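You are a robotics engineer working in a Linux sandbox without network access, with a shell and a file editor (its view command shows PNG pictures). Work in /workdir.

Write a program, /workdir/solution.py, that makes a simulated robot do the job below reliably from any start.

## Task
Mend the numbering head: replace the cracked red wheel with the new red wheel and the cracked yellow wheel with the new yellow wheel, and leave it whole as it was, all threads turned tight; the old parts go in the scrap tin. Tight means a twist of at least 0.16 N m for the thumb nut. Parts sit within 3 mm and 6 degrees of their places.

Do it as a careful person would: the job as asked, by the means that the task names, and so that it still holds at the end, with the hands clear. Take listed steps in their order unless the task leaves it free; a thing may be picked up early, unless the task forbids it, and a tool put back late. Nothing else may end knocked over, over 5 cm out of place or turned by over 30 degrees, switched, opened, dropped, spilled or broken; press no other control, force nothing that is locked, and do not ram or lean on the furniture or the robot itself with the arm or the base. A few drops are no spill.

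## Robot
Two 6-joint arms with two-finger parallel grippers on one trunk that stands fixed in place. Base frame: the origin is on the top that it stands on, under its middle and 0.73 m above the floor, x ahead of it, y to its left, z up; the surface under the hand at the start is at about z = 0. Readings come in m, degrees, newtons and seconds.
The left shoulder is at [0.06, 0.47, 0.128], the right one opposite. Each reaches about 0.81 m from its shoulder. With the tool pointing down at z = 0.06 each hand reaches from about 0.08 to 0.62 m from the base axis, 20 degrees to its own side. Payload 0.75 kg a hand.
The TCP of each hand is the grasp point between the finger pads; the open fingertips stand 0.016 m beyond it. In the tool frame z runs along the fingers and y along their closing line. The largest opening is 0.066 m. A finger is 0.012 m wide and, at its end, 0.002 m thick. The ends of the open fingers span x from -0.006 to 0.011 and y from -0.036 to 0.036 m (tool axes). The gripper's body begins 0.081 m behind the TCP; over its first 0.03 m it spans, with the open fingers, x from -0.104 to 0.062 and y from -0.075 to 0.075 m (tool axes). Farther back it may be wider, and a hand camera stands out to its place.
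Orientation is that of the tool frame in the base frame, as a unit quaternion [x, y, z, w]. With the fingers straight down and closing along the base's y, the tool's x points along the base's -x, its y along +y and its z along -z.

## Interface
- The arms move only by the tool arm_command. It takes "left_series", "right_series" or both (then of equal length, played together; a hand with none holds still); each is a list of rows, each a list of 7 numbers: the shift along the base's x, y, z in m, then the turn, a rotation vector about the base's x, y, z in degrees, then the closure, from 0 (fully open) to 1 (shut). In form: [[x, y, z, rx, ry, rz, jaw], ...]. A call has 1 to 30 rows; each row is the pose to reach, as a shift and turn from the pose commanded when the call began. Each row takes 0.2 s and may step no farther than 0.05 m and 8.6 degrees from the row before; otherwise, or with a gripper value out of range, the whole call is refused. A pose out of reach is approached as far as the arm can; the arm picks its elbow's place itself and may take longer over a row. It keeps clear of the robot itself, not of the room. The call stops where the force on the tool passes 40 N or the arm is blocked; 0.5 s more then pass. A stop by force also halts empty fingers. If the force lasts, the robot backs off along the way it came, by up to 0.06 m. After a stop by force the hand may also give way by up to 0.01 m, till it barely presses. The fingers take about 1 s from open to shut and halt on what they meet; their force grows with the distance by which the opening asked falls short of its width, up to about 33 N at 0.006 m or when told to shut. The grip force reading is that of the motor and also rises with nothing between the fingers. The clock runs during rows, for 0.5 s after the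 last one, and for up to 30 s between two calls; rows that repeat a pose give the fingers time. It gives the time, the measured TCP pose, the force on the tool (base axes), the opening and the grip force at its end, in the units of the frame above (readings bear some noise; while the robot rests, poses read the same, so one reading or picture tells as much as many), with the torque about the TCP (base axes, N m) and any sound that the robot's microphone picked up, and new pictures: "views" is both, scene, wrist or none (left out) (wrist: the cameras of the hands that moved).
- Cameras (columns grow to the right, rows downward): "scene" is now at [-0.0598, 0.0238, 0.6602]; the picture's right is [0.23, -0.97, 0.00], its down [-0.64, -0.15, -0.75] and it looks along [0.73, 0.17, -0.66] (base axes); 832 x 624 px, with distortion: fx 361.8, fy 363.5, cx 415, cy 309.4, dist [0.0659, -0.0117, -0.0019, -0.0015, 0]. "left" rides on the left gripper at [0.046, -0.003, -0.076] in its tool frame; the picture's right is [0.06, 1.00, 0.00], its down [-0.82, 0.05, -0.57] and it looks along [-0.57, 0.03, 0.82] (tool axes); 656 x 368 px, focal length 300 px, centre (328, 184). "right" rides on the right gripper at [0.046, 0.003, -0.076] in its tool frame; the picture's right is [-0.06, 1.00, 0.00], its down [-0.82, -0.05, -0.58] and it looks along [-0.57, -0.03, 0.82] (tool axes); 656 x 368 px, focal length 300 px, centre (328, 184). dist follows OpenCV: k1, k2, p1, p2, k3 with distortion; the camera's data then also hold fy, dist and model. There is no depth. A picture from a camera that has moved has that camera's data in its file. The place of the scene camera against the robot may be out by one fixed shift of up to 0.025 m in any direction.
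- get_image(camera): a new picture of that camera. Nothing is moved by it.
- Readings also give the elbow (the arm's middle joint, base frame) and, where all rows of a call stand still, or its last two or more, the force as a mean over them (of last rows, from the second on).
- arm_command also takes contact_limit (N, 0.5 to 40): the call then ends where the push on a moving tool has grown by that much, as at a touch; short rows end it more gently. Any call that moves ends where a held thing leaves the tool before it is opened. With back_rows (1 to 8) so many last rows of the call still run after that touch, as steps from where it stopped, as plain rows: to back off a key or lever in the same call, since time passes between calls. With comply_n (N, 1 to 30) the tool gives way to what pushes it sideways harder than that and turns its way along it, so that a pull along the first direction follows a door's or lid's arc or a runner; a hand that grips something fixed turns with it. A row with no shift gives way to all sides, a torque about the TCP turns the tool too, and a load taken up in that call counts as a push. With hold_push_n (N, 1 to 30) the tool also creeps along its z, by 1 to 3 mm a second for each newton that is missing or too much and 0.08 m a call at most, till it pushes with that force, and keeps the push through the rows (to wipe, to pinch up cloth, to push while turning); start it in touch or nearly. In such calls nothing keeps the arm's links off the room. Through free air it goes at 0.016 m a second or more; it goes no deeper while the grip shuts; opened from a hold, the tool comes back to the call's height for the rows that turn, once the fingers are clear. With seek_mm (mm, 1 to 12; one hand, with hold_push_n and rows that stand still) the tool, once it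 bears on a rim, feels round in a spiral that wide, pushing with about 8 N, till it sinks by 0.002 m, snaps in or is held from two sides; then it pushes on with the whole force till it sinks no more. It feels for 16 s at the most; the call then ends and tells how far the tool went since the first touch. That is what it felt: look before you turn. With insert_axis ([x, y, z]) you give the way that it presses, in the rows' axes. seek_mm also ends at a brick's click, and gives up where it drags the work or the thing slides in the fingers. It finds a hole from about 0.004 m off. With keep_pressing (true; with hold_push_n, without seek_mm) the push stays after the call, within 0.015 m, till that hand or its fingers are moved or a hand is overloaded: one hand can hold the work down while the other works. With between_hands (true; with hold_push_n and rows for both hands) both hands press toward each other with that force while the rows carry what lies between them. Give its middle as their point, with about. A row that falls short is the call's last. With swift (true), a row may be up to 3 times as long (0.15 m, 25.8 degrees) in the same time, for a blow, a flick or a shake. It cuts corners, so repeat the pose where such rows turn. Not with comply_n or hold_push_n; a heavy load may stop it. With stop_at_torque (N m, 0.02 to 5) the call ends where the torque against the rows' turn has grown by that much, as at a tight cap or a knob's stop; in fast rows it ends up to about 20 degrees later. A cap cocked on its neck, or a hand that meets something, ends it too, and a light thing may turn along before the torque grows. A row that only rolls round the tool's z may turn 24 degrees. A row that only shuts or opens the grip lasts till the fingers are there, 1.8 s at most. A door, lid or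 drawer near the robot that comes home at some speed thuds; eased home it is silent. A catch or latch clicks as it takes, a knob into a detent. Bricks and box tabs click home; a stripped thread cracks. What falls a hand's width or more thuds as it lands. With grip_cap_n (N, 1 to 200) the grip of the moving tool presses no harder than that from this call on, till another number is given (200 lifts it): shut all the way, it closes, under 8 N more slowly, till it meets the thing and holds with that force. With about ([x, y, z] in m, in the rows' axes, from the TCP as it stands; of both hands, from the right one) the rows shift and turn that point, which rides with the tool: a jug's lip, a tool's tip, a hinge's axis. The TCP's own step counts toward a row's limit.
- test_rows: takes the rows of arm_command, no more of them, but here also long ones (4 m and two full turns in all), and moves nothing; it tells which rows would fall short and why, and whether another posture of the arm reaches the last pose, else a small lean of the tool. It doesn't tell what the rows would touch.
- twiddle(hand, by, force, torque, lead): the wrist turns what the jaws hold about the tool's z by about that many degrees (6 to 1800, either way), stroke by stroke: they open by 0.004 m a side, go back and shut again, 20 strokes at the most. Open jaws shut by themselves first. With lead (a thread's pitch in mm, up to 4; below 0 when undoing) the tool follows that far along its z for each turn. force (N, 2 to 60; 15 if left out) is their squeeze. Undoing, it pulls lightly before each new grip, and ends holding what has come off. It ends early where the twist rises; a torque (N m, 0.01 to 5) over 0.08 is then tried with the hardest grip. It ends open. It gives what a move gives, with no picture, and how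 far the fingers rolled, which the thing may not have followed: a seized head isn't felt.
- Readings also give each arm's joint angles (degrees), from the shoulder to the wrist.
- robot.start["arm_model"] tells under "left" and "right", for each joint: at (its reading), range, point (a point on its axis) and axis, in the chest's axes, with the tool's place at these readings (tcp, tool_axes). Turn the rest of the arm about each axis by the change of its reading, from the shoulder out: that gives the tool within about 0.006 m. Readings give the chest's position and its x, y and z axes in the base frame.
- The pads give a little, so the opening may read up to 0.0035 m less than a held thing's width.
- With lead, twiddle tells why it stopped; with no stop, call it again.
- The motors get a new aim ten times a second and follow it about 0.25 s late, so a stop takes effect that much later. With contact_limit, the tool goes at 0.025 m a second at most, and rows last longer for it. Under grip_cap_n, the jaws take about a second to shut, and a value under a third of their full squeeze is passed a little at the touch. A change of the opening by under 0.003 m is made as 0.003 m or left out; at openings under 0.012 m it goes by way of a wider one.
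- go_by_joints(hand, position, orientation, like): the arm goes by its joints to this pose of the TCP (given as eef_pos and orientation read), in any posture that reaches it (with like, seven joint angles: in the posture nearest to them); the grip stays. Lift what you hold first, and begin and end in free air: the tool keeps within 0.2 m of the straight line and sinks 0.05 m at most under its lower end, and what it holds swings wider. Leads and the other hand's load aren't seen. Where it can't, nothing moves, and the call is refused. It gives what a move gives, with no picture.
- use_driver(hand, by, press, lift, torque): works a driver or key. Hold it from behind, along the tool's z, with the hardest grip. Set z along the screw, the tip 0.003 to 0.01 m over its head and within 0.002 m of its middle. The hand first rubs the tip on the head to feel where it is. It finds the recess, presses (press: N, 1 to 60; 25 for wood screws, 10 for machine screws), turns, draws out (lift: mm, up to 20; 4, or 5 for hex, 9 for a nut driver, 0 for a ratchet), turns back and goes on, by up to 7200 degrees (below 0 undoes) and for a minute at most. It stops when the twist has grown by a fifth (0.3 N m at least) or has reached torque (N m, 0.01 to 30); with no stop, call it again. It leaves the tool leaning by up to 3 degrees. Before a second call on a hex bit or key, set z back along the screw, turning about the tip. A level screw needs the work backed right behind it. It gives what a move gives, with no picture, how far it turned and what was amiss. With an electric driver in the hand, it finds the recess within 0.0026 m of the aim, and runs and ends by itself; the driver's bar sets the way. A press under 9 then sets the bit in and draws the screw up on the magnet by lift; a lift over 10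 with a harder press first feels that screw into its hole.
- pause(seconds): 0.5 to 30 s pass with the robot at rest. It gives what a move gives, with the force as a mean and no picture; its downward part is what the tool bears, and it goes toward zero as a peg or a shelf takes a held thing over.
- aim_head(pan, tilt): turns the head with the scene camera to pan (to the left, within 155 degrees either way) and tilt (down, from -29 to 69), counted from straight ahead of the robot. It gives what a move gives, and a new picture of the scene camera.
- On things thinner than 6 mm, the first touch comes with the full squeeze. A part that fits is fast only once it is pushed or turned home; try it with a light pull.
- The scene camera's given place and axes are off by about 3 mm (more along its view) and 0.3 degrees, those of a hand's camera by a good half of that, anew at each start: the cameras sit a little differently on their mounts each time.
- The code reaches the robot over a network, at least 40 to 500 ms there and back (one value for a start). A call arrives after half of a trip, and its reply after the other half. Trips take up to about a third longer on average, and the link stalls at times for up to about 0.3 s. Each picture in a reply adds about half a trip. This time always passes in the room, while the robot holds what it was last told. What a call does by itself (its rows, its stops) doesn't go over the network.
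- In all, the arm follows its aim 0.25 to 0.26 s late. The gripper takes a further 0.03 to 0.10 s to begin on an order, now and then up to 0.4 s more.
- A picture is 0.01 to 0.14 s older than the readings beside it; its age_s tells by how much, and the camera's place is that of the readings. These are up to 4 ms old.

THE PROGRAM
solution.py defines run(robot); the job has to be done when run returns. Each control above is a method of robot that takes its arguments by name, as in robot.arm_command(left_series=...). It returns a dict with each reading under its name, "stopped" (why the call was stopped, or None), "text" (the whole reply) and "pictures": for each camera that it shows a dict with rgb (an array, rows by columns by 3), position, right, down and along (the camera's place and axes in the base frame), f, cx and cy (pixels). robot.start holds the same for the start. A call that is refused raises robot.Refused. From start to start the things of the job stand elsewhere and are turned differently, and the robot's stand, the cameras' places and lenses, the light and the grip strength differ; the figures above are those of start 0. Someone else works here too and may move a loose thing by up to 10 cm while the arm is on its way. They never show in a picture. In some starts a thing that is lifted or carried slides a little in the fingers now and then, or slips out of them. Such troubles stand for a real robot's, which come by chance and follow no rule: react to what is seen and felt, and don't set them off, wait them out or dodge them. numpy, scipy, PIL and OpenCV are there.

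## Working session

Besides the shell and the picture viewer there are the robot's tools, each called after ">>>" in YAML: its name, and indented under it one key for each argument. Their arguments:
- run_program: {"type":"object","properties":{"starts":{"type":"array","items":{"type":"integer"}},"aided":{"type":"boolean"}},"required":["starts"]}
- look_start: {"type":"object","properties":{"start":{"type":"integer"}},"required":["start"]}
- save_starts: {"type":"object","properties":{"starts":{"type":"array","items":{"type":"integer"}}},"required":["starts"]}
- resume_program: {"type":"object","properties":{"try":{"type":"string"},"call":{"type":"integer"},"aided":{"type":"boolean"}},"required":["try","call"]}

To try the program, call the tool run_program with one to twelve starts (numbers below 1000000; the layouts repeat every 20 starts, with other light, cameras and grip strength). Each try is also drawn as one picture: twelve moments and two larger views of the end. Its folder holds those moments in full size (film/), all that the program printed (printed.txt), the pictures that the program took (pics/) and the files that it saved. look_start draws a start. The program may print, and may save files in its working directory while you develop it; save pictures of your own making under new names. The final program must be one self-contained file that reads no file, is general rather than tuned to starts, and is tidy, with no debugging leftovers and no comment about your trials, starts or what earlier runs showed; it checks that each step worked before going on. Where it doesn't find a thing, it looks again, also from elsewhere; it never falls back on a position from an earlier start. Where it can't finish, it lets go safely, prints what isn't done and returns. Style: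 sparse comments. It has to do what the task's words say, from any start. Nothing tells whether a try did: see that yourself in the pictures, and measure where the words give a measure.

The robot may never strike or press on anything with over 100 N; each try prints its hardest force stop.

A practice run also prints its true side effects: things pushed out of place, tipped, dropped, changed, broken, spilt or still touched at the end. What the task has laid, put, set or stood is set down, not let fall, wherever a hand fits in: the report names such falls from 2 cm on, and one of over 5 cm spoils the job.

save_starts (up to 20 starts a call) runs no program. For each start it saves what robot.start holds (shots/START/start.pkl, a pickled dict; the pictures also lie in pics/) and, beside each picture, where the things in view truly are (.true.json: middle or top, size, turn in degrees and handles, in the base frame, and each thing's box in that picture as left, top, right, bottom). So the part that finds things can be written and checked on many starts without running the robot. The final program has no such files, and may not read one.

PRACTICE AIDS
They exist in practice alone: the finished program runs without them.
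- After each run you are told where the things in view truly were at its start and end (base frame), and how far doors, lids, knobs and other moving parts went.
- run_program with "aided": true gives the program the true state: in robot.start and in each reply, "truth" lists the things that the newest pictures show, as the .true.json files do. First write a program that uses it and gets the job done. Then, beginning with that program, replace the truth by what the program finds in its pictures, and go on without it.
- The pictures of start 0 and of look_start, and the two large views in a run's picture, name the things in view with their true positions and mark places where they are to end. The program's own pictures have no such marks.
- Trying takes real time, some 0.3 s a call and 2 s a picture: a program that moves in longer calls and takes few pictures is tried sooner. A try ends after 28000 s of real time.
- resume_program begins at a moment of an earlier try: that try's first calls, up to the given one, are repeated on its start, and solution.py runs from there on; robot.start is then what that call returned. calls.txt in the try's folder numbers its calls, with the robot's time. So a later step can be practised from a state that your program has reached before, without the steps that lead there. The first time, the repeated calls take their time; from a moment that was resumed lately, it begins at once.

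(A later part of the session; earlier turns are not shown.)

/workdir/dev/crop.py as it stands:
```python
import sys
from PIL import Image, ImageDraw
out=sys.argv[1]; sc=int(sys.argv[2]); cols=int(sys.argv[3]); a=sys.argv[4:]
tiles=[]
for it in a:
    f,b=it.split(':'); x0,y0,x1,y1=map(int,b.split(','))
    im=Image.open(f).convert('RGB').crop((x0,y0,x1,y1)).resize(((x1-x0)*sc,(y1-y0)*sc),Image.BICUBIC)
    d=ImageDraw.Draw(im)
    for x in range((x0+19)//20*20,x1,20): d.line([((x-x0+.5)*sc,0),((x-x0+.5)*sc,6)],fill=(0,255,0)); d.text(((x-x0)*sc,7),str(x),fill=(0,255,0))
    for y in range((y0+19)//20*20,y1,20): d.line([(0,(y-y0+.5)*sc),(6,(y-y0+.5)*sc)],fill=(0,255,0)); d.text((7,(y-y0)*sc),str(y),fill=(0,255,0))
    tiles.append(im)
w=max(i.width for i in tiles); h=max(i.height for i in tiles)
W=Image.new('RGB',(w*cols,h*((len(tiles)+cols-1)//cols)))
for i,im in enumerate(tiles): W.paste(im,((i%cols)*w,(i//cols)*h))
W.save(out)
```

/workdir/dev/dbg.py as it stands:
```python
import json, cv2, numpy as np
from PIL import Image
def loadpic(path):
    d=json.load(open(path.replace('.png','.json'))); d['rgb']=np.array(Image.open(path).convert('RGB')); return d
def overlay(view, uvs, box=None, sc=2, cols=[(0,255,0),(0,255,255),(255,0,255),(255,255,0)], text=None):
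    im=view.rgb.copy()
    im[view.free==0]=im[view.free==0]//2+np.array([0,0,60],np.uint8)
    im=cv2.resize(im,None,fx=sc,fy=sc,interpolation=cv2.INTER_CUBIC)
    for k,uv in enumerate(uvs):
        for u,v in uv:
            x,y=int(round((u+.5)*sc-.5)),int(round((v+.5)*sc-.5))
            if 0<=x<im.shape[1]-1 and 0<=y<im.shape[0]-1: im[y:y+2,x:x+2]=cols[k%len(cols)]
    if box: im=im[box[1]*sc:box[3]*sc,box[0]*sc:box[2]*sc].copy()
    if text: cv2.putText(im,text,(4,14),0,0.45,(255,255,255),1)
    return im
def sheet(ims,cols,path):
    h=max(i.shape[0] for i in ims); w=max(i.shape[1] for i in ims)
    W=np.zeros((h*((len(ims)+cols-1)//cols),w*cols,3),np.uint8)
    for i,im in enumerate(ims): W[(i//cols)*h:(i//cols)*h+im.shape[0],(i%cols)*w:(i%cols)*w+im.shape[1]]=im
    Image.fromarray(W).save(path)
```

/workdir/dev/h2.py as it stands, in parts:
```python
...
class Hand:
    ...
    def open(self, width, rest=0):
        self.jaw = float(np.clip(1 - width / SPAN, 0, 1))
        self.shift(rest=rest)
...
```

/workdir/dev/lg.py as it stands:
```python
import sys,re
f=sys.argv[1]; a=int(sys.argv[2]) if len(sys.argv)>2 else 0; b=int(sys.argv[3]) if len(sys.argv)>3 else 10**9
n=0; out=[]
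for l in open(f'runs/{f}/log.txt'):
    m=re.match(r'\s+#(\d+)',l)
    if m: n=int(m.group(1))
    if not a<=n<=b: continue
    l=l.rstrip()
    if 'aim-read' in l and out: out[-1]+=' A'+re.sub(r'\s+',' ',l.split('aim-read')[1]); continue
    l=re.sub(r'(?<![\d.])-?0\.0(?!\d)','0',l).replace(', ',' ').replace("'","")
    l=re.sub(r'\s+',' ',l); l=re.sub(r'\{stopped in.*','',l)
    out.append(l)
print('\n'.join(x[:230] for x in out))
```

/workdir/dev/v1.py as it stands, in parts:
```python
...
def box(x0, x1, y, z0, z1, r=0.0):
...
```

>>> run_program:
  starts: [0,1]
  aided: true

```text
start 0: the program ran to its end; ended at 366 s after 329 calls; force stops 0; side effects: head blue is still touched; picture: runs/012_start0/film.png
truly, at the start (base frame, m): white wheel middle [0.35, 0.026, 0.047], turned -95.0 degrees; red wheel middle [0.379, 0.148, 0.018], turned -86.0 degrees; blue wheel middle [0.35, 0.026, 0.073], turned -95.0 degrees; yellow wheel middle [0.493, 0.319, 0.018], turned 40.0 degrees; end plate middle [0.35, 0.019, 0.098], turned -95.0 degrees; thumb nut middle [0.35, 0.026, 0.111], turned -95.0 degrees; cracked red wheel middle [0.35, 0.026, 0.06], turned -95.0 degrees; cracked yellow wheel middle [0.35, 0.026, 0.086], turned -95.0 degrees; scrap tin top [0.386, -0.185, 0.015], turned -95.0 degrees; scrap tin middle [0.386, -0.185, 0.022], turned -95.0 degrees; service block middle [0.35, 0.026, 0.063], turned -95.0 degrees; grey baize board middle [0.35, 0.026, 0.005], turned -95.0 degrees; leaflet middle [0.594, -0.156, 0.131], turned -91.0 degrees; sleeve heat sealer bar middle [0.628, 0.228, 0.096], turned to -0.0 degrees (shut 0.0, open 24.0); sleeve heat sealer middle [0.617, 0.229, 0.038], turned -95.0 degrees; library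 seal press lever middle [0.339, 0.484, 0.132], turned to -0.0 degrees (shut 0.0, open 26.0)
truly, at the end (base frame, m): white wheel middle [0.351, 0.027, 0.047], turned -94.0 degrees; red wheel middle [0.35, 0.027, 0.06], turned -94.0 degrees; blue wheel middle [0.348, 0.024, 0.121], turned -95.0 degrees; yellow wheel middle [0.493, 0.319, 0.018], turned 40.0 degrees; end plate middle [0.387, 0.255, 0.016], turned -95.0 degrees; thumb nut middle [0.283, 0.298, 0.018], turned -31.0 degrees; cracked red wheel middle [0.322, 0.237, 0.018], turned -94.0 degrees; cracked yellow wheel middle [0.278, 0.189, 0.018], turned -94.0 degrees; scrap tin top [0.386, -0.185, 0.015], turned -95.0 degrees; service block middle [0.351, 0.027, 0.063], turned -94.0 degrees; grey baize board middle [0.35, 0.026, 0.005], turned -95.0 degrees; scrap tin middle [0.386, -0.185, 0.022], turned -95.0 degrees; numbering press knob middle [0.26, -0.663, 0.075], turned to -0.0 degrees (shut 0.0, open 18.0); postage printer print key middle [0.543, -0.477, 0.13], slid to -0.0 (shut 0.0, open 0.003); leaflet middle [0.594, -0.156, 0.131], turned -91.0 degrees; numbering press middle [0.263, -0.664, 0.043], turned -95.0 degrees
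truly, parts that move: sleeve heat sealer bar turns from 0 (shut) to 24 (open) degrees: -0 at the start, -0 to -0 on the way, -0 at the end; library seal press lever turns from 0 (shut) to 26 (open) degrees: -0 at the start, -0 to -0 on the way, -0 at the end; postage printer print key slides from 0 (shut) to 3 (open) mm: -0 at the start, -0 to -0 on the way, -0 at the end; library seal press seal die slides from 0 (shut) to 16 (open) mm: -0 at the start, -0 to -0 on the way, -0 at the end; coin counting bank zero key slides from 0 (shut) to 3 (open) mm: -0 at the start, -0 to -0 on the way, -0 at the end; numbering press knob turns from 0 (shut) to 18 (open) degrees: -0 at the start, -0 to -0 on the way, -0 at the end
          ^^^^^^^^^^^^^^^^^^^^^^^^^^^^
RuntimeError: not on

start 1: the program ran to its end; ended at 468 s after 414 calls; force stops 0; side effects: none; picture: runs/012_start1/film.png
truly, at the start (base frame, m): white wheel middle [0.341, 0.149, 0.042], turned -87.0 degrees; red wheel middle [0.378, 0.26, 0.013], turned -123.0 degrees; blue wheel middle [0.341, 0.149, 0.069], turned -87.0 degrees; yellow wheel middle [0.333, 0.478, 0.013], turned 148.0 degrees; end plate middle [0.342, 0.141, 0.094], turned -87.0 degrees; thumb nut middle [0.341, 0.149, 0.107], turned -87.0 degrees; cracked red wheel middle [0.341, 0.149, 0.055], turned -87.0 degrees; cracked yellow wheel middle [0.341, 0.149, 0.082], turned -87.0 degrees; scrap tin top [0.401, -0.05, 0.01], turned -87.0 degrees; scrap tin middle [0.401, -0.05, 0.018], turned -87.0 degrees; library seal press lever middle [0.27, 0.601, 0.128], turned to -0.0 degrees (shut 0.0, open 26.0); service block middle [0.341, 0.149, 0.058], turned -87.0 degrees; grey baize board middle [0.341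, 0.149, 0.001], turned -87.0 degrees; sleeve heat sealer bar middle [0.59, 0.386, 0.091], turned to -0.0 degrees (shut 0.0, open 24.0); library seal press seal die middle [0.297, 0.603, 0.054], slid to -0.0 (shut 0.0, open 0.016); sleeve heat sealer middle [0.58, 0.385, 0.033], turned -87.0 degrees
truly, at the end (base frame, m): white wheel middle [0.341, 0.149, 0.042], turned -88.0 degrees; red wheel middle [0.341, 0.149, 0.056], turned -123.0 degrees; blue wheel middle [0.341, 0.149, 0.069], turned -91.0 degrees; yellow wheel middle [0.341, 0.149, 0.083], turned 163.0 degrees; end plate middle [0.308, 0.137, 0.049], turned -78.0 degrees; thumb nut middle [0.248, 0.341, 0.014], turned -69.0 degrees; cracked red wheel middle [0.284, 0.416, 0.013], turned -88.0 degrees; cracked yellow wheel middle [0.33, 0.33, 0.013], turned -88.0 degrees; scrap tin top [0.401, -0.05, 0.01], turned -87.0 degrees; service block middle [0.341, 0.149, 0.058], turned -88.0 degrees; grey baize board middle [0.341, 0.149, 0.001], turned -87.0 degrees; numbering press knob middle [0.342, -0.546, 0.07], turned to -0.0 degrees (shut 0.0, open 18.0); scrap tin middle [0.401, -0.05, 0.018], turned -87.0 degrees; numbering press middle [0.346, -0.546, 0.038], turned -87.0 degrees; leaflet middle [0.6, 0.001, 0.134], turned -90.0 degrees; sleeve heat sealer bar middle [0.59, 0.386, 0.091], turned to -0.0 degrees (shut 0.0, open 24.0)
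truly, parts that move: library seal press lever turns from 0 (shut) to 26 (open) degrees: -0 at the start, -0 to -0 on the way, -0 at the end; sleeve heat sealer bar turns from 0 (shut) to 24 (open) degrees: -0 at the start, -0 to -0 on the way, -0 at the end; library seal press seal die slides from 0 (shut) to 16 (open) mm: -0 at the start, -0 to -0 on the way, -0 at the end; postage printer print key slides from 0 (shut) to 3 (open) mm: -0 at the start, -0 to -0 on the way, -0 at the end; hole punch lever turns from 0 (shut) to 20 (open) degrees: -0 at the start, -0 to -0 on the way, -0 at the end; numbering press knob turns from 0 (shut) to 18 (open) degrees: -0 at the start, -0 to -0 on the way, -0 at the end
              ^^^^^^^^^^^^^^^^^^^^^^^^^^
RuntimeError: lost
```

```bash
cd /workdir; grep -n "^==" -A1 runs/012_start1/log.txt | grep -o "== .*\|#[0-9]* [0-9]*" | paste - - | tr '\n' ';'; echo; python dev/lg.py 012_start1 258 420 | sed 's/ A \[.*//; s/ Tz [-0-9.]*//; s/ skew.*//' | grep -v "^ #.*0.[0-9]\]) >" | cut -c1-170
```

```text
== unscrew	#7 10;== set down thumb nut	#69 114;== take off end plate	#79 125;== set down end plate	#100 146;== take off cracked yellow wheel	#111 159;== set down cracked yellow wheel	#130 178;== take off blue wheel	#142 191;== set down blue wheel	#165 215;== take off cracked red wheel	#177 228;== set down cracked red wheel	#200 253;== pick red wheel	#213 267;== put on red wheel	#230 284;== pick blue wheel	#264 317;== put on blue wheel	#280 333;== pick yellow wheel	#318 372;== put on yellow wheel	#333 387;== pick end plate	#365 423;== put on end plate	#384 442;
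 track 261 q 0.66 [342.0 152.3 8.6 0 0 -86.3]
TRUTH [(red wheel [0.341 0.149 0.056] -123.0 0) (service block [0.341 0.149 0.058] -88.0 0)]
== pick blue wheel
 track 269 q 0.73 [251.8 265.9 8.5 0 0 -85.5]
 track 272 q 0.70 [251.8 265.7 6.9 0 0 -85.4]
 track 275 q 0.62 [252.1 266.2 6.3 0 0 -85.2]
at grip [-0.1 -0.9 21.0 -0.5 0.3 161.9]
 #277 329 L (2r [0 0 0 0 0 0 1.0]) > p [250.5 266.5 25.8] z [0.2 1.4] yaw 76.4 F [0.5 0.1 1.0] w 39.7/22 {grip_cap_n: 25}
 #278 330 L (2r [0 0 33.0 0 0 0 1.0]) > p [246.6 270.7 51.7] z [-0.8 2.3] yaw 76.7 F [-0.6 0 -0.9] w 39.7/22
 inhand 279 q 0.62 [0.3 0.1 -19.7 0.8 -0.6 -162.5]
== put on blue wheel
 #280 333 L (6r [0 0 129.9 0 0 0 1.0]) > p [249.7 267.6 180.2] z [-0.7 2.4] yaw 77.1 F [-0.3 -1.1 -1.8] w 39.7/23
 #281 334 L (4r [92.1 -115.8 -6.6 -0.8 -1.4 -0.8 1.0]) > p [340.4 151.1 173.7] z [1.0 1.2] yaw 75.8 F [-1.2 1.2 -1.1] w 39.7/22
 #282 335 L (1r [1.2 0.6 -14.0 0.3 0.1 0.4 1.0]) > p [343.1 148.4 164.7] z [1.3 1.0] yaw 75.8 F [0.9 -0.3 0.4] w 39.7/22
 #283 336 L (1r [-1.1 2.9 -6.3 0.5 0.4 0.4 1.0]) > p [342.0 149.8 158.5] z [1.0 1.3] yaw 75.8 F [-0.6 0.2 1.2] w 39.7/22
 inhand 284 q 0.65 [0 0.2 -19.2 1.5 -0.6 -162.9]
 track 284 q 0.65 [340.9 150.6 6.5 0 0 -85.8]
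rel [0.7 1.1 132.7 -0.9 0.1 -1.3]
 #285 337 L (1r [-1.0 0.3 -16.0 0.8 -0.1 1.1 1.0]) > p [342.4 151.1 142.3] z [0.8 2.0] yaw 77.4 F [0.5 -0.2 0.1] w 39.7/22
 #286 338 L (1r [-1.3 -0.8 -2.2 0.3 -0.2 -0.3 1.0]) > p [342.6 151.5 139.7] z [0.7 2.6] yaw 77.5 F [0.5 0.7 0.3] w 39.7/22
 #287 339 L (1r [-1.5 -1.2 0 -0.3 -0.3 -0.4 1.0]) > p [339.9 151.0 136.2] z [0.8 2.7] yaw 77.1 F [0.9 -1.0 0.8] w 39.7/22
 #288 340 L (1r [0.8 -0.8 3.0 -0.3 -0.2 -0.1 1.0]) > p [339.7 151.4 136.1] z [0.7 2.8] yaw 77.1 F [0.1 1.0 -0.7] w 39.7/22
 #289 341 L (1r [0.9 -1.1 3.0 -0.4 -0.3 -0.1 1.0]) > p [339.6 151.4 136.5] z [0.7 2.8] yaw 77.1 F [-0.3 0.9 -1.0] w 39.7/22
 #290 342 L (1r [1.0 -1.1 2.7 -0.4 -0.3 -0.1 1.0]) > p [340.4 150.3 138.4] z [0.8 2.5] yaw 77.0 F [-1.4 0.4 -2.1] w 39.7/23
 inhand 291 q 0.64 [0 0.1 -19.1 1.3 -0.8 -162.8]
 track 291 q 0.69 [341.4 152.0 6.0 0 0 -85.8]
rel [0.8 -0.9 113.4 1.5 0.2 0.1]
 #292 343 L (1r [0.6 1.1 -4.6 -1.2 -0.3 0 1.0]) > p [340.9 147.8 137.3] z [1.6 1.1] yaw 76.7 F [2.5 -2.5 -0.7] w 39.7/23
 #293 344 L (1r [0.2 3.2 -3.7 -0.1 0.4 0.2 1.0]) > p [340.4 149.8 133.5] z [1.3 0.7] yaw 76.8 F [1.1 -2.4 0.9] w 39.7/22
 #294 345 L (1r [0.6 1.5 -0.4 0.3 0.2 0.2 1.0]) > p [340.3 150.5 133.5] z [1.3 1.0] yaw 76.9 F [1.3 -2.1 -0.4] w 39.7/22
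 #295 346 L (1r [0.7 1.0 -0.4 0 0.1 0 1.0]) > p [342.0 153.1 132.5] z [1.2 1.1] yaw 77.2 F [1.0 -1.7 -0.2] w 39.7/22
 #296 347 L (1r [-0.7 -1.3 0.4 0 0.1 -0.2 1.0]) > p [341.3 153.8 132.4] z [0.9 1.2] yaw 77.2 F [-0.2 -0.1 -0.5] w 39.7/22
 #297 348 L (1r [-0.1 -1.9 0.5 -0.1 -0.1 -0.2 1.0]) > p [341.3 153.8 132.5] z [1.0 1.2] yaw 77.1 F [1.1 -0.5 -1.2] w 39.7/22
 inhand 298 q 0.65 [0 0.1 -19.3 1.4 -0.5 -163.0]
 track 298 q 0.68 [340.9 151.8 6.0 0 0 -85.8]
rel [-2.4 0.8 107.2 0 -0.1 -0.2]
 #299 349 L (1r [-0.5 -2.1 -0.3 0 0.1 0.1 1.0]) > p [340.8 152.8 132.6] z [1.1 1.2] yaw 76.9 F [-1.4 0.2 -1.5] w 39.7/22
 #300 350 L (1r [-0.1 -1.2 -0.4 0 0.2 0.3 1.0]) > p [339.9 152.1 132.6] z [0.7 1.0] yaw 77.1 F [-0.9 0.7 -1.2] w 39.7/22
 #301 350 L (1r [0.7 -0.6 -0.4 0.2 -0.2 0.1 1.0]) > p [340.7 150.9 136.5] z [0.8 0.8] yaw 77.1 F [-1.8 1.8 -1.3] w 39.7/22
 #302 351 L (1r [0 0.4 -3.7 0.3 -0.1 0.1 1.0]) > p [343.2 149.2 136.6] z [1.8 0.5] yaw 77.7 F [0.6 0.2 -0.3] w 39.7/22
 #303 352 L (1r [-2.1 1.8 -3.8 0.5 0.8 -0.3 1.0]) > p [341.9 150.4 134.1] z [1.6 0.8] yaw 77.6 F [-0.1 -0.5 0.7] w 39.7/22
 #304 353 L (1r [-1.0 0.8 -1.6 0.3 0.6 -0.3 1.0]) > p [338.9 151.7 130.4] z [0.3 1.5] yaw 76.9 F [-0.3 0 -0.3] w 39.7/22
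rel [-0.6 -2.0 105.1 0.4 0.6 -0.3]
 #305 354 L (2r [1.2 -0.2 -4.0 0 0 0 1.0]) > p [339.5 150.9 130.5] z [0.4 1.3] yaw 76.7 F [-0.5 1.3 3.9] w 39.7/22
rel [0.3 -1.4 105.2 0.2 0.5 -0.6] depth -1.323
 #306 355 L (2r [0.8 0.3 -4.0 0 0 0 1.0]) > p [340.1 150.1 130.3] z [0.7 1.1] yaw 76.6 F [-2.0 1.9 7.5] w 39.7/22
rel [1.2 -0.7 105.0 0 0.2 -0.6] depth -1.122
 inhand 307 q 0.64 [-0.1 0.1 -19.1 1.6 -0.6 -163.1]
 track 307 q 0.70 [341.0 151.7 6.1 0 0 -85.8]
rel [1.3 -1.0 105.1 -0.5 0.4 -0.7] depth -1.214
 #308 363 L (4r [0 0 0 0 0 0 1.0]) > p [342.0 151.5 119.5] z [0 1.9] yaw 76.6 F [-1.2 1.3 6.7] w 39.7/22 {hold_push_n: 6 seek_mm: 4} stopped in row 4 (left hand): it sank
 inhand 309 q 0.64 [0.1 0.1 -19.3 1.1 -0.5 -162.6]
 track 309 q 0.70 [341.7 151.8 6.2 0 0 -85.9]
rel [-0.3 0.3 94.0 0.8 0.7 -0.1] depth 9.928
 #310 365 L (3r [-0.3 -0.1 -15.0 -0.4 -0.4 0 1.0]) > p [342.1 151.1 119.4] z [0.8 0.9] yaw 76.6 F [-5.6 5.7 16.4] w 39.7/22
rel [0.4 0.6 93.9 -0.2 0 -0.1] seat 55.931
 inhand 311 q 0.66 [0.3 0 -19.6 0.7 0 -163.2]
 track 311 q 0.71 [341.2 151.7 6.1 0 0 -85.9]
 track 315 q 0.69 [342.2 152.3 7.3 0 0 -86.1]
TRUTH [(blue wheel [0.341 0.149 0.069] -91.0 0) (service block [0.341 0.149 0.058] -88.0 0)]
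== pick yellow wheel
 track 322 q 0.68 [330.6 477.5 7.8 0 0 149.8]
 track 325 q 0.64 [331.7 477.9 5.6 0 0 149.7]
 track 328 q 0.62 [332.3 478.3 5.4 0 0 149.0]
at grip [0.4 -0.5 20.4 0.3 0 -89.4]
 #330 384 L (2r [0 0 0 0 0 0 1.0]) > p [331.5 478.9 24.9] z [1.1 1.1] yaw 59.3 F [0.4 0.2 1.8] w 39.7/23 {grip_cap_n: 25}
 #331 385 L (2r [0 0 33.0 0 0 0 1.0]) > p [327.2 478.9 51.1] z [-0.2 1.2] yaw 59.5 F [-0.3 0.2 -2.3] w 39.7/22
 inhand 332 q 0.60 [-0.7 0.4 -18.5 1.6 -1.4 89.9]
== put on yellow wheel
 #333 387 L (6r [0 0 129.2 0 0 0 1.0]) > p [331.3 477.0 179.0] z [-0.5 1.1] yaw 59.2 F [1.0 -0.7 -0.9] w 39.7/22
 #334 389 L (9r [10.9 -324.6 -6.7 0.7 -3.9 16.7 1.0]) > p [340.2 155.1 175.6] z [3.6 3.6] yaw 75.9 F [-1.5 2.3 -1.1] w 39.7/22
 #335 390 L (1r [1.7 -2.3 -17.7 -2.3 0.2 0.1 1.0]) > p [342.7 147.3 161.2] z [4.1 1.0] yaw 75.9 F [-0.4 -0.6 0.4] w 39.7/22
 #336 391 L (1r [-0.4 4.4 -5.5 -0.1 0.7 0.2 1.0]) > p [344.0 151.8 155.3] z [3.5 1.0] yaw 76.4 F [1.0 0.1 0] w 39.7/23
 inhand 337 q 0.68 [-0.7 0.3 -19.5 2.7 -1.3 -162.2]
 track 337 q 0.72 [340.9 150.3 5.8 0 0 -85.9]
rel [-0.5 3.8 130.0 -2.7 -1.1 0]
 #338 392 L (1r [-2.8 -1.4 -13.6 2.2 1.1 0 1.0]) > p [343.8 153.0 143.1] z [2.4 2.7] yaw 76.4 F [-0.1 -0.8 0.2] w 39.7/22
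 #339 393 L (1r [-2.6 -2.4 -3.3 0.7 0.2 -0.1 1.0]) > p [339.8 150.1 139.7] z [2.3 3.4] yaw 76.4 F [0.4 0.2 0.4] w 39.7/23
 inhand 340 q 0.65 [-0.9 0.5 -18.6 2.6 -1.9 -162.4]
 track 340 q 0.69 [341.6 150.7 6.2 0 0 -87.3]
rel [0.4 -1.9 114.9 0.7 0.7 1.3]
 #341 395 L (1r [1.4 0.6 -5.9 -0.6 -0.6 -1.1 1.0]) > p [339.9 151.2 132.1] z [2.6 3.2] yaw 75.7 F [0.5 -0.1 -0.2] w 39.7/22
 #342 396 L (1r [1.3 -0.3 0.6 -0.4 -0.3 -0.5 1.0]) > p [340.7 150.3 129.9] z [2.9 2.8] yaw 74.7 F [1.0 -0.8 0.8] w 39.7/22
 #343 396 L (1r [0.6 0.4 2.4 -0.2 -0.1 0.3 1.0]) > p [340.0 151.1 129.7] z [2.7 3.1] yaw 74.6 F [0.4 -0.8 -1.0] w 39.7/22
 #344 397 L (1r [1.2 -0.2 2.6 -0.4 -0.3 0.4 1.0]) > p [340.6 151.4 129.9] z [2.7 3.1] yaw 74.8 F [0.1 -0.5 -0.9] w 39.7/22
 #345 398 L (1r [0.7 -0.5 2.4 -0.4 -0.3 0.2 1.0]) > p [341.2 150.8 129.8] z [2.8 2.9] yaw 74.8 F [0.8 -0.9 -1.1] w 39.7/23
 #346 399 L (1r [0.2 0 2.5 -0.2 -0.2 0.3 1.0]) > p [341.6 151.5 130.4] z [2.8 2.7] yaw 75.2 F [0.7 -0.9 -0.3] w 39.7/22
 inhand 347 q 0.68 [-0.9 0.4 -19.0 2.7 -1.6 -162.1]
 track 347 q 0.69 [341.8 150.9 7.5 0 0 -87.8]
rel [-0.6 0.1 103.9 0.1 -0.5 0.9]
 #348 400 L (1r [0.1 -0.5 2.6 -0.1 0.4 -0.8 1.0]) > p [341.9 150.8 132.9] z [2.6 2.8] yaw 75.2 F [-0.2 -0.5 -1.1] w 39.7/22
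rel [0.1 0.3 106.4 0.1 -0.3 0.9]
 #349 401 L (2r [-0.2 0.1 -4.0 0 0 0 1.0]) > p [342.6 149.8 132.8] z [2.9 2.4] yaw 75.2 F [1.1 -0.4 -0.5] w 39.7/23
rel [1.3 1.1 106.3 -0.3 -0.6 0.9] depth -2.362
 #350 402 L (2r [-0.7 0.8 -4.0 0 0 0 1.0]) > p [343.2 149.7 130.2] z [3.1 2.1] yaw 75.2 F [1.2 -2.3 0.7] w 39.7/22
rel [1.5 1.7 103.7 -0.6 -0.8 0.9] depth 0.236
 #351 404 L (2r [-1.1 0.9 -4.0 0 0 0 1.0]) > p [343.1 149.9 130.1] z [3.3 1.9] yaw 75.1 F [1.1 -0.6 3.1] w 39.7/22
rel [1.4 1.7 103.6 -0.9 -1.0 0.8] depth 0.334
 #352 405 L (2r [-1.0 0.7 -4.0 0 0 0 1.0]) > p [343.0 150.1 130.1] z [3.7 1.2] yaw 75.0 F [2.0 -2.1 6.6] w 39.7/22
rel [1.4 1.7 103.6 -1.5 -1.3 0.7] depth 0.327
 inhand 353 q 0.69 [-0.8 0.3 -19.4 2.8 -1.1 -162.2]
 track 353 q 0.69 [341.8 151.5 6.9 0 0 -86.7]
rel [1.9 1.9 103.8 -1.5 -1.9 -0.5] depth 0.137
 #354 414 L (4r [0 0 0 0 0 0 1.0]) > p [341.3 152.0 95.8] z [3.7 0.8] yaw 74.8 F [0.5 -1.0 4.8] w 39.7/23 {hold_push_n: 6 seek_mm: 4} stopped in row 4 (left hand): it san
 inhand 355 q 0.63 [-0.7 0.2 -19.3 1.8 -0.8 -162.1]
 track 355 q 0.72 [342.8 152.2 5.2 0 0 -86.9]
rel [0.5 -0.4 71.3 -0.8 -3.4 -0.5] depth 32.567
 #356 415 L (1r [0.8 0.1 -4.9 0.3 1.7 0.2 1.0]) > p [341.3 152.0 95.7] z [2.9 0.6] yaw 74.9 F [-0.5 1.8 1.9] w 39.7/22
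rel [0.5 -0.7 71.2 -1.0 -2.5 -0.4] seat 69.397
 #357 416 L (1r [0.8 0.1 -4.8 0.4 1.3 0.2 1.0]) > p [341.8 151.8 95.6] z [1.7 1.0] yaw 75.3 F [-2.5 3.1 8.0] w 39.7/22
rel [0.6 -0.6 71.1 -0.5 -1.4 0.1] seat 69.397
 #358 417 L (1r [0.5 0.2 -4.7 0.2 0.7 0 1.0]) > p [342.1 151.6 95.4] z [1.1 1.0] yaw 75.3 F [-4.5 5.7 15.5] w 39.7/23
rel [0.8 -0.5 70.9 -0.5 -0.8 0.1] seat 69.397
 inhand 359 q 0.62 [-0.5 0.2 -19.4 1.3 -1.4 -162.1]
 track 359 q 0.73 [342.3 151.6 6.6 0 0 -86.5]
 track 363 q 0.67 [341.8 151.5 8.0 0 0 -86.6]
TRUTH [(yellow wheel [0.341 0.149 0.083] 163.0 0) (service block [0.341 0.149 0.058] -88.0 0)]
== pick end plate
 track 370 q 0.78 [401.2 373.7 7.1 0 0 -85.6]
 track 373 q 0.79 [401.4 374.9 6.7 0 0 -85.5]
 track 378 q 0.79 [401.5 375.3 6.2 0 0 -85.6]
at grip [4.8 0 17.4 0.1 -0.1 -179.7]
 #381 439 L (2r [0 0 0 0 0 0 1.0]) > p [401.9 370.5 23.5] z [-0.5 0.1] yaw 94.8 F [-0.7 0.2 0.4] w 43.8/22 {grip_cap_n: 25}
 #382 440 L (2r [0 0 33.0 0 0 0 1.0]) > p [397.9 371.5 46.2] z [-2.0 0.6] yaw 94.8 F [-0.4 -0.3 -2.5] w 43.8/22
 inhand 383 q 0.70 [4.8 0.1 -17.6 -0.5 0 179.8]
== put on end plate
 #384 442 L (6r [0 0 134.8 0 0 0 1.0]) > p [402.8 370.6 180.0] z [-2.1 0.6] yaw 94.8 F [-0.4 -0.5 -2.1] w 43.8/22
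 #385 444 L (6r [-60.6 -223.7 -7.0 -0.9 -1.7 -1.1 1.0]) > p [340.4 148.3 178.1] z [0.6 0.3] yaw 93.7 F [-1.1 2.2 -1.1] w 43.8/22
 #386 445 L (2r [1.6 -1.2 -20.0 -0.3 0.6 0 1.0]) > p [342.9 143.8 163.4] z [1.0 -0.6] yaw 93.7 F [-0.4 0 0.1] w 43.8/22
 #387 446 L (1r [-0.6 2.6 -7.5 0.4 1.0 0 1.0]) > p [342.4 146.6 155.5] z [0.1 -0.2] yaw 93.7 F [0.4 0.3 0.6] w 43.8/22
 inhand 388 q 0.77 [4.8 0.4 -17.8 -0.4 -0.7 179.7]
 track 388 q 0.81 [339.8 150.3 4.2 0 0 -85.6]
rel [-0.6 1.9 133.4 -0.7 1.2 -1.1]
 #389 447 L (1r [-1.8 -0.8 -16.6 0.6 -1.0 0.9 1.0]) > p [343.7 148.5 138.9] z [0.6 0.3] yaw 94.6 F [0.4 0 0.7] w 43.8/23
 #390 448 L (1r [-2.9 -2.4 -2.5 0.2 -0.6 0.1 1.0]) > p [340.8 145.6 135.6] z [1.3 0.7] yaw 94.6 F [0.4 0.2 0.5] w 43.8/23
 inhand 391 q 0.78 [4.8 0.4 -17.8 -0.5 -0.6 179.7]
 track 391 q 0.81 [339.8 147.4 5.6 0 0 -86.2]
rel [-2.4 0.5 112.0 -1.4 0.3 0.5]
 #392 449 L (1r [-0.4 -2.4 -3.6 1.2 -0.2 -0.4 1.0]) > p [339.0 144.0 131.2] z [1.6 1.7] yaw 94.3 F [-0.4 0.9 -0.5] w 43.8/23
 #393 450 L (1r [1.1 -1.1 0.2 0.4 0.1 -0.2 1.0]) > p [339.3 145.2 128.3] z [1.2 2.6] yaw 94.3 F [-1.2 2.0 -1.2] w 43.8/22
 #394 451 L (1r [0.9 -2.1 2.6 -0.4 -0.2 -0.2 1.0]) > p [339.8 143.2 131.7] z [1.4 2.4] yaw 94.3 F [-1.6 2.1 -1.5] w 43.8/22
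 #395 452 L (1r [0.5 -0.4 -0.3 -0.2 0 -0.2 1.0]) > p [339.8 141.6 132.4] z [1.2 2.1] yaw 94.0 F [-1.2 1.7 -2.3] w 43.8/22
 #396 453 L (1r [0.5 1.0 -0.9 0 -0.2 0.1 1.0]) > p [340.7 140.5 132.3] z [1.5 1.8] yaw 94.0 F [-1.2 0.7 -0.1] w 43.8/22
 #397 454 L (1r [-0.3 1.9 -0.8 0.3 0 0.1 1.0]) > p [341.0 141.0 131.6] z [1.6 1.8] yaw 94.0 F [0.7 -1.5 -0.7] w 43.8/23
 inhand 398 q 0.78 [4.9 0.4 -17.8 -0.5 -0.7 179.7]
 track 398 q 0.85 [340.3 143.3 6.7 0 0 -86.1]
rel [-1.4 0.4 106.8 -3.1 -0.1 -0.3]
 #399 455 L (1r [-0.2 -2.0 -0.1 2.6 0.3 0.3 1.0]) > p [340.6 142.3 129.1] z [1.4 4.8] yaw 94.4 F [-2.0 2.7 -1.7] w 43.8/23
 #400 456 L (1r [0.2 -3.1 2.0 0 0.1 -0.1 1.0]) > p [340.9 139.6 131.7] z [1.3 4.9] yaw 94.2 F [-1.5 1.3 -0.8] w 43.8/22
 #401 457 L (1r [-0.1 -0.8 -0.2 -0.1 0 0 1.0]) > p [341.1 139.3 131.9] z [1.3 4.9] yaw 94.2 F [-1.6 1.8 -1.5] w 43.8/22
 #402 458 L (1r [-0.3 -0.6 -0.4 -0.1 0 0 1.0]) > p [340.0 138.5 130.5] z [1.3 5.1] yaw 94.2 F [-2.1 2.4 -2.3] w 43.8/22
 #403 459 L (1r [0.7 0.1 0.8 -0.2 -0.1 0 1.0]) > p [341.2 137.0 130.5] z [1.6 4.6] yaw 94.1 F [-1.3 0.4 -0.6] w 43.8/22
 #404 460 L (1r [-0.4 1.4 0.8 0.2 0.2 0.2 1.0]) > p [339.7 137.9 131.0] z [1.1 4.9] yaw 94.2 F [-1.8 1.0 -1.7] w 43.8/23
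rel [0.6 -1.2 106.5 0.1 0.2 -0.1]
 #405 461 L (2r [0.8 0.5 -4.0 0 0 0 1.0]) > p [340.4 136.5 130.9] z [1.4 4.7] yaw 94.2 F [-0.2 0.1 0.1] w 43.8/22
rel [2.1 -0.5 106.3 -0.1 0 0] depth -2.428
 #406 462 L (2r [0.3 1.5 -4.0 0 0 0 1.0]) > p [340.9 135.8 128.9] z [1.5 4.3] yaw 94.1 F [0 -0.3 -0.9] w 43.8/22
rel [3.0 0 104.3 -0.6 -0.1 -0.1] depth -0.395
 #407 463 L (2r [-0.1 2.0 -4.0 0 0 0 1.0]) > p [340.5 136.3 127.8] z [1.6 4.2] yaw 94.1 F [-0.3 -2.0 7.4] w 43.8/22
rel [2.5 -0.4 103.2 -0.6 -0.2 -0.2] depth 0.711
 inhand 408 q 0.76 [4.8 0.3 -17.6 -0.2 -0.8 179.7]
 track 408 q 0.84 [339.5 138.8 11.4 0 0 -86.1]
rel [-1.0 0.8 98.5 -3.9 0.1 -0.1] depth 5.421
 #409 464 L (3r [-0.3 -1.1 -15.0 1.9 0.1 0.1 1.0]) > p [340.7 135.2 124.2] z [2.4 4.5] yaw 93.9 F [-2.6 1.0 15.6] w 43.8/22
rel [0.1 1.2 94.9 -3.7 -0.8 -0.2] seat 82.843
 inhand 410 q 0.76 [5.5 0.2 -15.0 -9.7 -0.3 179.9]
 track 410 q 0.85 [340.0 137.1 12.6 0 0 -86.2]
 track 414 q 0.40 [341.7 136.9 5.1 0 0 -86.1]
Traceback (most recent call last):
 File "solution.py" line 572 in run
 Job(Spy(robot)).run()
 ~~~~~~~~~~~~~~~~~~~^^
 File "solution.py" line 566 in run
 self.pick(L self.plate 180); self.put_on(L self.plate)
 ~~~~~~~~~~~^^^^^^^^^^^^^^^
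 File "solution.py" line 487 in put_on
 self.head(hand)
 ~~~~~~~~~^^^^^^
 File "solution.py" line 376 in head
 self.W = self.track(hand view or hand.look() self.solids(without) self.W wide sd)
 ~~~~~~~~~~^^^^^^^^^^^^^^^^^^^^^^^^^^^^^^^^^^^^^^^^^^^^^^^^^^^^^^^^^^^^^^^^^^^
 File "solution.py" line 373 in track
 if q < 0.45: raise RuntimeError(lost)
 ^^^^^^^^^^^^^^^^^^^^^^^^^^
RuntimeError: lost
```

```bash
cd /workdir; python dev/lg.py 012_start0 228 330 | sed 's/ A \[.*//; s/ Tz [-0-9.]*//' | grep -v "^ #.*0.[0-9]\]) >" | grep -v "^ #.*(1r" | cut -c1-170 | head -70; grep -h "seek_mm" runs/012*/log.txt | sed 's/.*stopped in row/stopped/' | cut -c1-330; cat > dev/vs.py <<'E'
import sys,pickle,cv2,numpy as np
sys.path.insert(0,'/workdir/dev')
from dbg import sheet
def metas(run,n):
    f=open(f'/workdir/runs/{run}/v/{n:04d}.pkl','rb'); out=[]
    while True:
        try: out.append(pickle.load(f))
        except EOFError: return out
def draw(run,n,box=None,sc=2):
    im=cv2.imread(f'/workdir/runs/{run}/v/{n:04d}.png')[...,::-1]
    im=(255*(im/255)**0.75).astype(np.uint8)
    im=cv2.resize(im,None,fx=sc,fy=sc,interpolation=cv2.INTER_CUBIC)
    txt=f'{run} {n}'
    for k,m in enumerate(metas(run,n)):
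        if 'q' in m: txt+=' q%.2f'%m['q']
        for u,v in m.get('uv',[]):
            x,y=int(round((u+.5)*sc-.5)),int(round((v+.5)*sc-.5))
            if 0<=x<im.shape[1]-1 and 0<=y<im.shape[0]-1: im[y:y+(2 if sc>1 else 1),x:x+(2 if sc>1 else 1)]=[(0,255,0),(0,255,255),(255,0,255),(255,255,0)][k%4]
    if box: im=im[int(box[1]*sc):int(box[3]*sc),int(box[0]*sc):int(box[2]*sc)].copy()
    cv2.putText(im,txt,(4,14),0,0.45,(255,255,255),1)
    return im
if __name__=='__main__':
    sc=float(sys.argv[1]); cols=int(sys.argv[2]); box=None if sys.argv[3]=='-' else list(map(int,sys.argv[3].split(',')))
    ims=[]
    for a in sys.argv[4:]:
        if a.isdigit(): ims.append(draw(run,int(a),box,sc))
        else: run=a
    sheet(ims,cols,'/workdir/pics/m.png')
E
python dev/vs.py 2 3 170,0,490,240 012_start1 275 291 307 391 398 408
```

```text
 track 231 q 0.77 [376.7 141.4 12.9 0 0 -84.4] skew [-2.43 0.32 -0.05]
 track 234 q 0.71 [377.4 143.8 10.8 0 0 -84.1] skew [-1.87 0.56 -0.05]
 track 239 q 0.69 [377.6 144.7 11.0 0 0 -84.2] skew [-0.94 1.02 -0.03]
at grip [-1.2 0.7 19.8 0.2 0 162.1]
 #244 276 L (2r [0 0 0 0 0 0 1.0]) > p [378.0 146.1 30.9] z [1.4 -0.2] yaw 77.8 F [1.0 -1.1 -0.5] w 39.3/23 {grip_cap_n: 25}
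 #245 277 L (2r [0 0 33.0 0 0 0 1.0]) > p [376.3 147.6 60.2] z [0.9 0.1] yaw 77.8 F [-0.2 -0.1 -2.5] w 39.3/22
 inhand 246 q 0.66 [-1.5 -0.1 -20.5 -0.5 -0.7 -162.4]
== put on red wheel
 #247 279 L (5r [0 0 122.5 0 0 0 1.0]) > p [382.1 141.3 181.7] z [0.9 0.1] yaw 77.8 F [-0.4 -0.2 -1.6] w 39.3/23
 #248 280 L (4r [-33.0 -116.7 -7.0 -0.8 -1.0 -8.9 1.0]) > p [348.9 27.9 183.9] z [2.6 -1.3] yaw 68.9 F [-2.9 3.9 -1.6] w 39.3/22
 #249 281 L (2r [0.2 -2.8 -21.9 0.2 0.6 0.1 1.0]) > p [350.3 23.4 164.1] z [2.5 -1.9] yaw 69.0 F [1.9 -1.3 0.1] w 39.3/23
 inhand 252 q 0.68 [-1.6 0 -20.4 0.5 -0.2 -162.1]
 track 252 q 0.78 [348.5 23.3 9.3 0 0 -93.3] skew [-0.05 2.14 -0.02]
rel [1.6 -0.4 129.7 -0.1 -0.2 0.3]
 inhand 259 q 0.68 [-1.5 -0.1 -20.5 0.3 0 -162.3]
 track 259 q 0.78 [349.2 23.1 9.4 0 0 -93.4] skew [ 0.13 2.07 -0.01]
rel [-0.1 -0.7 112.8 0.1 -0.4 0.1]
 inhand 265 q 0.68 [-1.5 -0.1 -20.6 0.2 0 -162.4]
 track 265 q 0.78 [349.0 23.1 9.7 0 0 -93.3] skew [ 0.06 2.1 -0.01]
rel [0.1 0.1 108.6 -0.2 -0.2 -0.1]
rel [0.4 0.5 103.6 0.1 -0.2 0.1]
 #272 300 L (2r [-0.3 0.3 -4.0 0 0 0 1.0]) > p [349.5 24.4 130.2] z [1.4 -1.6] yaw 69.1 F [0.9 -1.6 0] w 39.3/22
rel [0.1 0.1 100.0 0.1 -0.2 0.1] depth 3.051
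 #273 301 L (2r [0 0.1 -4.0 0 0 0 1.0]) > p [349.5 24.7 125.2] z [1.3 -1.5] yaw 69.1 F [1.5 -2.0 0.6] w 39.3/23
rel [-0.3 0.1 95.0 0.1 -0.1 0.1] depth 8.053
 inhand 274 q 0.68 [-1.5 -0.1 -20.6 0.1 -0.3 -162.4]
 track 274 q 0.80 [349.4 23.4 9.7 0 0 -93.4] skew [ 0.08 1.87 -0.01]
rel [0 -0.2 94.9 0.2 0 0.1] depth 8.075
 #275 303 L (3r [0.1 0 -15.0 -0.1 0 -0.1 1.0]) > p [349.3 24.7 112.6] z [1.4 -1.6] yaw 69.0 F [1.2 -1.0 0.7] w 39.3/22
rel [0.1 -0.4 82.3 0.1 -0.1 0] seat 42.1
 #276 304 L (3r [0.2 0 -15.0 -0.1 0 0 1.0]) > p [349.2 24.6 100.5] z [1.4 -2.0] yaw 68.8 F [-0.1 0.5 0.8] w 39.3/23
rel [0.3 -0.5 70.3 -0.3 -0.1 -0.2] seat 42.1
 #277 305 L (3r [0.3 0.1 -15.0 0.2 0.1 0.1 1.0]) > p [349.3 24.5 86.8] z [1.4 -2.1] yaw 68.8 F [1.6 0.6 1.2] w 39.3/22
rel [0.5 -0.3 56.6 -0.4 -0.2 -0.2] seat 42.1
 #278 306 L (3r [0.2 0.1 -15.0 0.2 0.1 0.1 1.0]) > p [349.3 24.8 72.6] z [1.4 -2.1] yaw 68.8 F [1.0 0.4 4.0] w 39.3/22
rel [0.2 -0.3 42.4 -0.4 -0.2 -0.2] seat 42.1
rel [0.2 -0.3 42.4 -0.4 -0.2 -0.2] seat 42.1
 inhand 280 q 0.61 [-1.4 0 -20.2 -0.6 0.3 -162.3]
 track 280 q 0.76 [349.4 23.4 10.3 0 0 -93.1] skew [ 0.26 1.21 -0.01]
 track 284 q 0.71 [348.4 22.3 10.6 0 0 -92.8] skew [-0.34 1.55 -0.02]
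TRUTH [(red wheel [0.35 0.027 0.06] -94.0 0) (service block [0.351 0.027 0.063] -94.0 0)]
== pick blue wheel
 track 292 q 0.77 [434.1 196.6 13.1 0 0 -91.9] skew [-0.76 1.26 -0.02]
 track 295 q 0.66 [433.6 197.4 11.3 0 0 -92.3] skew [-1.52 1.21 -0.03]
 track 298 q 0.63 [434.4 198.1 11.1 0 0 -92.5] skew [-0.85 1.5 -0.02]
at grip [-0.2 -0.4 19.2 0 0 161.7]
 #301 327 L (2r [0 0 0 0 0 0 1.0]) > p [433.8 198.5 29.1] z [1.5 -0.2] yaw 69.2 F [0.1 -0.2 0.4] w 39.3/23 {grip_cap_n: 25}
 #302 328 L (2r [0 0 33.0 0 0 0 1.0]) > p [429.2 202.8 47.4] z [-0.2 0.9] yaw 69.3 F [-0.2 -0.4 -2.5] w 39.3/23
 inhand 304 q 0.64 [0.1 0 -18.7 -0.1 -0.2 -162.1]
== put on blue wheel
 #305 331 L (5r [0 0 122.6 0 0 0 1.0]) > p [433.5 200.3 183.6] z [0 1.0] yaw 69.6 F [-0.3 -0.2 -0.9] w 39.3/22
 #306 332 L (5r [-85.2 -178.0 -8.0 -1.3 -1.9 -0.3 1.0]) > p [348.3 23.7 186.1] z [2.9 -0.5] yaw 68.7 F [-3.1 5.0 -2.0] w 39.3/22
 #307 333 L (2r [0 -1.2 -24.5 -0.4 1.0 0.5 1.0]) > p [348.3 18.9 161.0] z [2.2 -0.8] yaw 69.2 F [1.2 -1.9 1.5] w 39.3/22
 inhand 311 q 0.65 [0.1 -0.1 -18.7 -0.1 -0.2 -161.9]
 track 311 q 0.74 [346.8 21.3 10.0 0 0 -93.2] skew [-0.95 2.2 -0.02]
rel [-2.2 1.5 129.1 0.4 0.6 0.9]
 inhand 318 q 0.66 [0.3 -0.1 -18.9 -0.4 0.3 -162.1]
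 track 318 q 0.73 [346.4 20.5 9.3 0 0 -93.1] skew [-1.95 1.24 -0.04]
rel [1.1 0.6 113.6 -1.6 -0.4 -0.3]
 inhand 322 q 0.66 [0.2 -0.1 -18.8 -0.5 0.3 -162.2]
 track 322 q 0.74 [345.9 18.9 9.0 0 0 -93.6] skew [-2.95 0.43 -0.07]
rel [-0.8 0 108.5 -1.2 0.2 0.4]
rel [0.1 -0.3 105.9 -0.1 0 0.1]
 #325 348 L (2r [0.2 0.1 -4.0 0 0 0 1.0]) > p [347.1 16.5 133.2] z [2.5 0.2] yaw 68.6 F [0 1.1 1.1] w 39.3/22
rel [2.4 1.4 105.3 -0.7 -0.3 0] depth -2.315
 #326 349 L (2r [-0.8 1.6 -4.0 0 0 0 1.0]) > p [346.6 16.8 131.0] z [2.8 0] yaw 68.6 F [0.9 -2.0 8.5] w 39.3/22
rel [2.2 1.0 103.1 -0.9 -0.6 0] depth -0.116
 inhand 327 q 0.66 [0.3 -0.1 -18.9 -0.6 0.3 -162.2]
 track 327 q 0.75 [346.1 19.0 9.2 0 0 -93.7] skew [-2.85 0.4 -0.07]
rel [2.3 0.9 102.9 -0.7 -0.7 0] depth 0.167
  #328 366 L ('4r', [0.0, 0.0, 0.0, 0.0, 0.0, 0.0, 1.0]) > p [345.7, 19.8, 131.1] z [2.7, 0.5] yaw 68.0 F [-0.1, -0.1, 6.9] Tz 0.02 w 39.3/23 {'hold_push_n': 6, 'seek_mm': 4}  {'the left tool went since the first touch': [-0.001, 0.0029, -0.0001]}
stopped 4 (left hand)': 'it sank and bears again, or is held from two sides; the commanded pose is now the measured one'}
stopped 4 (left hand)': 'it sank and bears again, or is held from two sides; the commanded pose is now the measured one'}
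stopped 4 (left hand)': 'it sank and bears again, or is held from two sides; the commanded pose is now the measured one'}
```

View /workdir/pics/m.png

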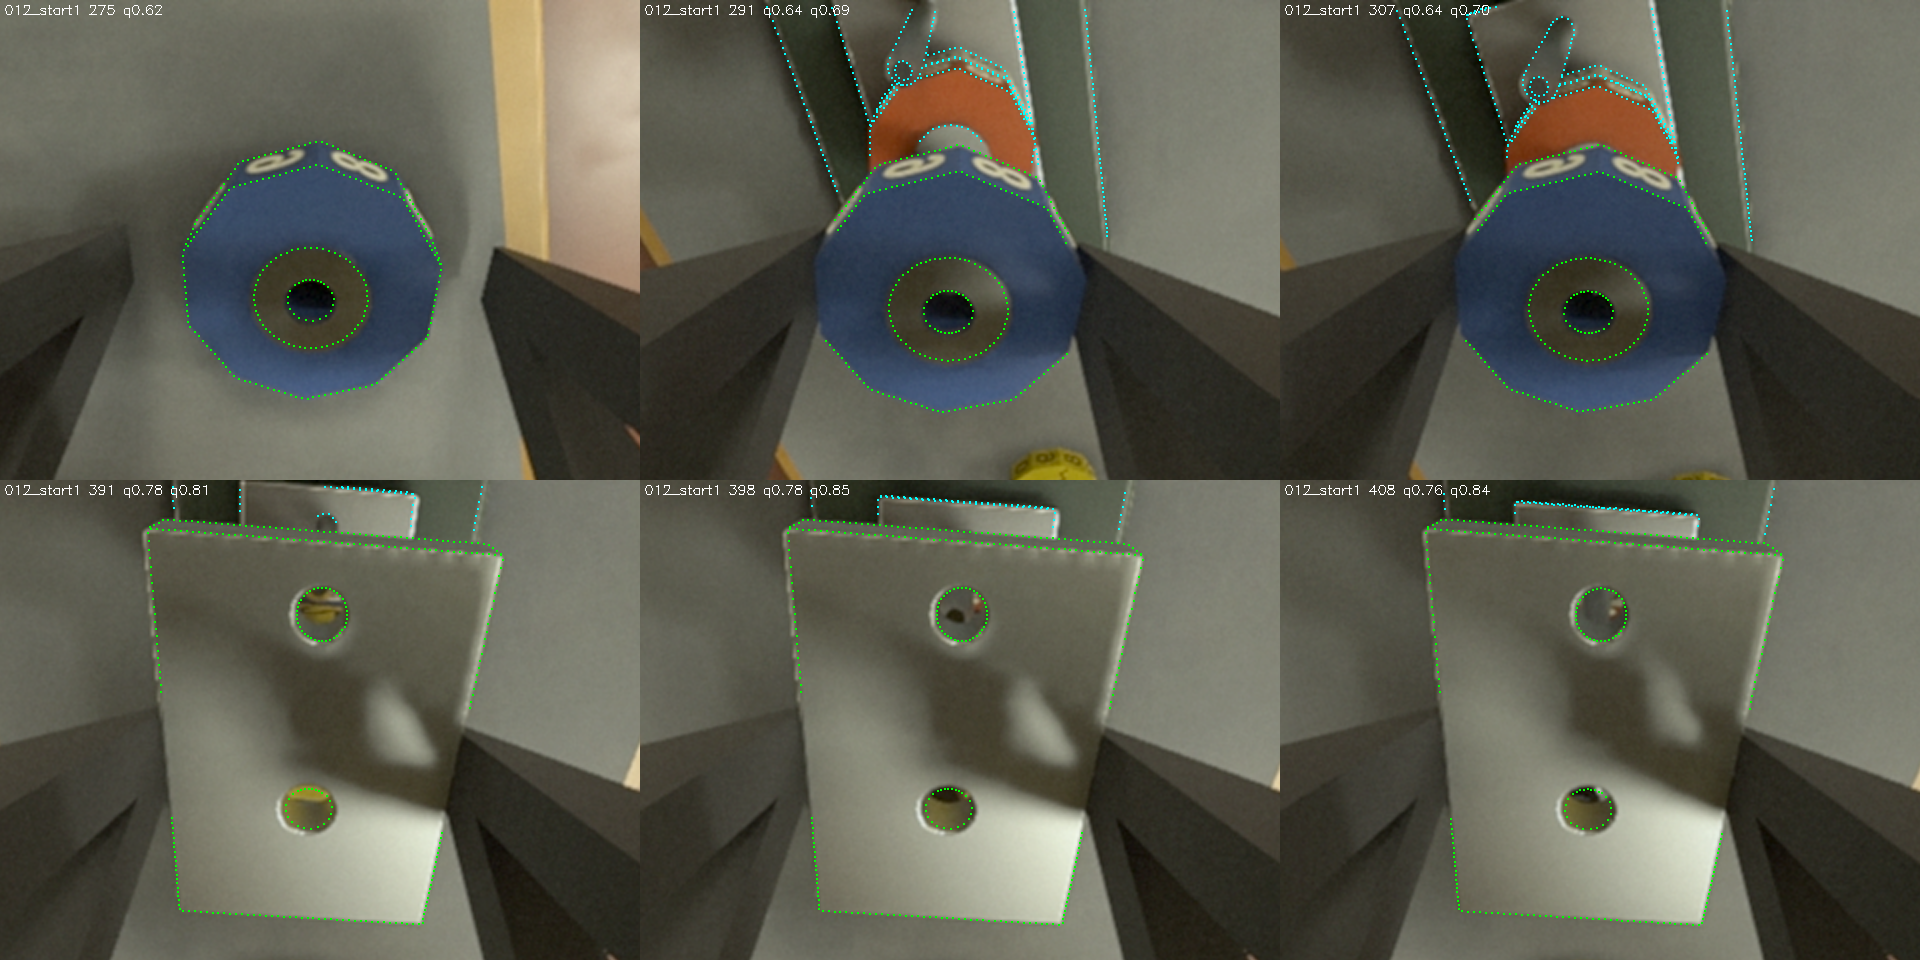

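```bash
cd /workdir; ls runs/012_start1/v | grep png | sed 's/.png//' | tr '\n' ' '; python dev/crop.py pics/m.png 3 3 runs/012_start1/v/0{117,140,186,211,261,363}.png:210,0,430,200
```

```text
0005 0014 0019 0023 0030 0037 0042 0047 0053 0061 0067 0072 0077 0084 0089 0092 0095 0098 0104 0109 0116 0119 0122 0125 0128 0134 0140 0147 0152 0156 0159 0163 0169 0175 0182 0187 0190 0193 0198 0204 0210 0218 0221 0225 0229 0238 0242 0249 0253 0255 0257 0261 0269 0272 0275 0279 0284 0291 0298 0307 0309 0311 0315 0322 0325 0328 0332 0337 0340 0347 0353 0355 0359 0363 0370 0373 0378 0383 0388 0391 0398 0408 0410 0414 Traceback (most recent call last):
  File "/workdir/dev/crop.py", line 7, in <module>
    im=Image.open(f).convert('RGB').crop((x0,y0,x1,y1)).resize(((x1-x0)*sc,(y1-y0)*sc),Image.BICUBIC)
       ~~~~~~~~~~^^^
    fp = builtins.open(filename, "rb")
FileNotFoundError: [Errno 2] No such file or directory: 'runs/012_start1/v/0117.png'
```

```bash
cd /workdir; python dev/crop.py pics/m.png 3 3 runs/012_start1/v/0{077,109,116,182,261,363}.png:210,0,430,220
```

```text
(no output)
```

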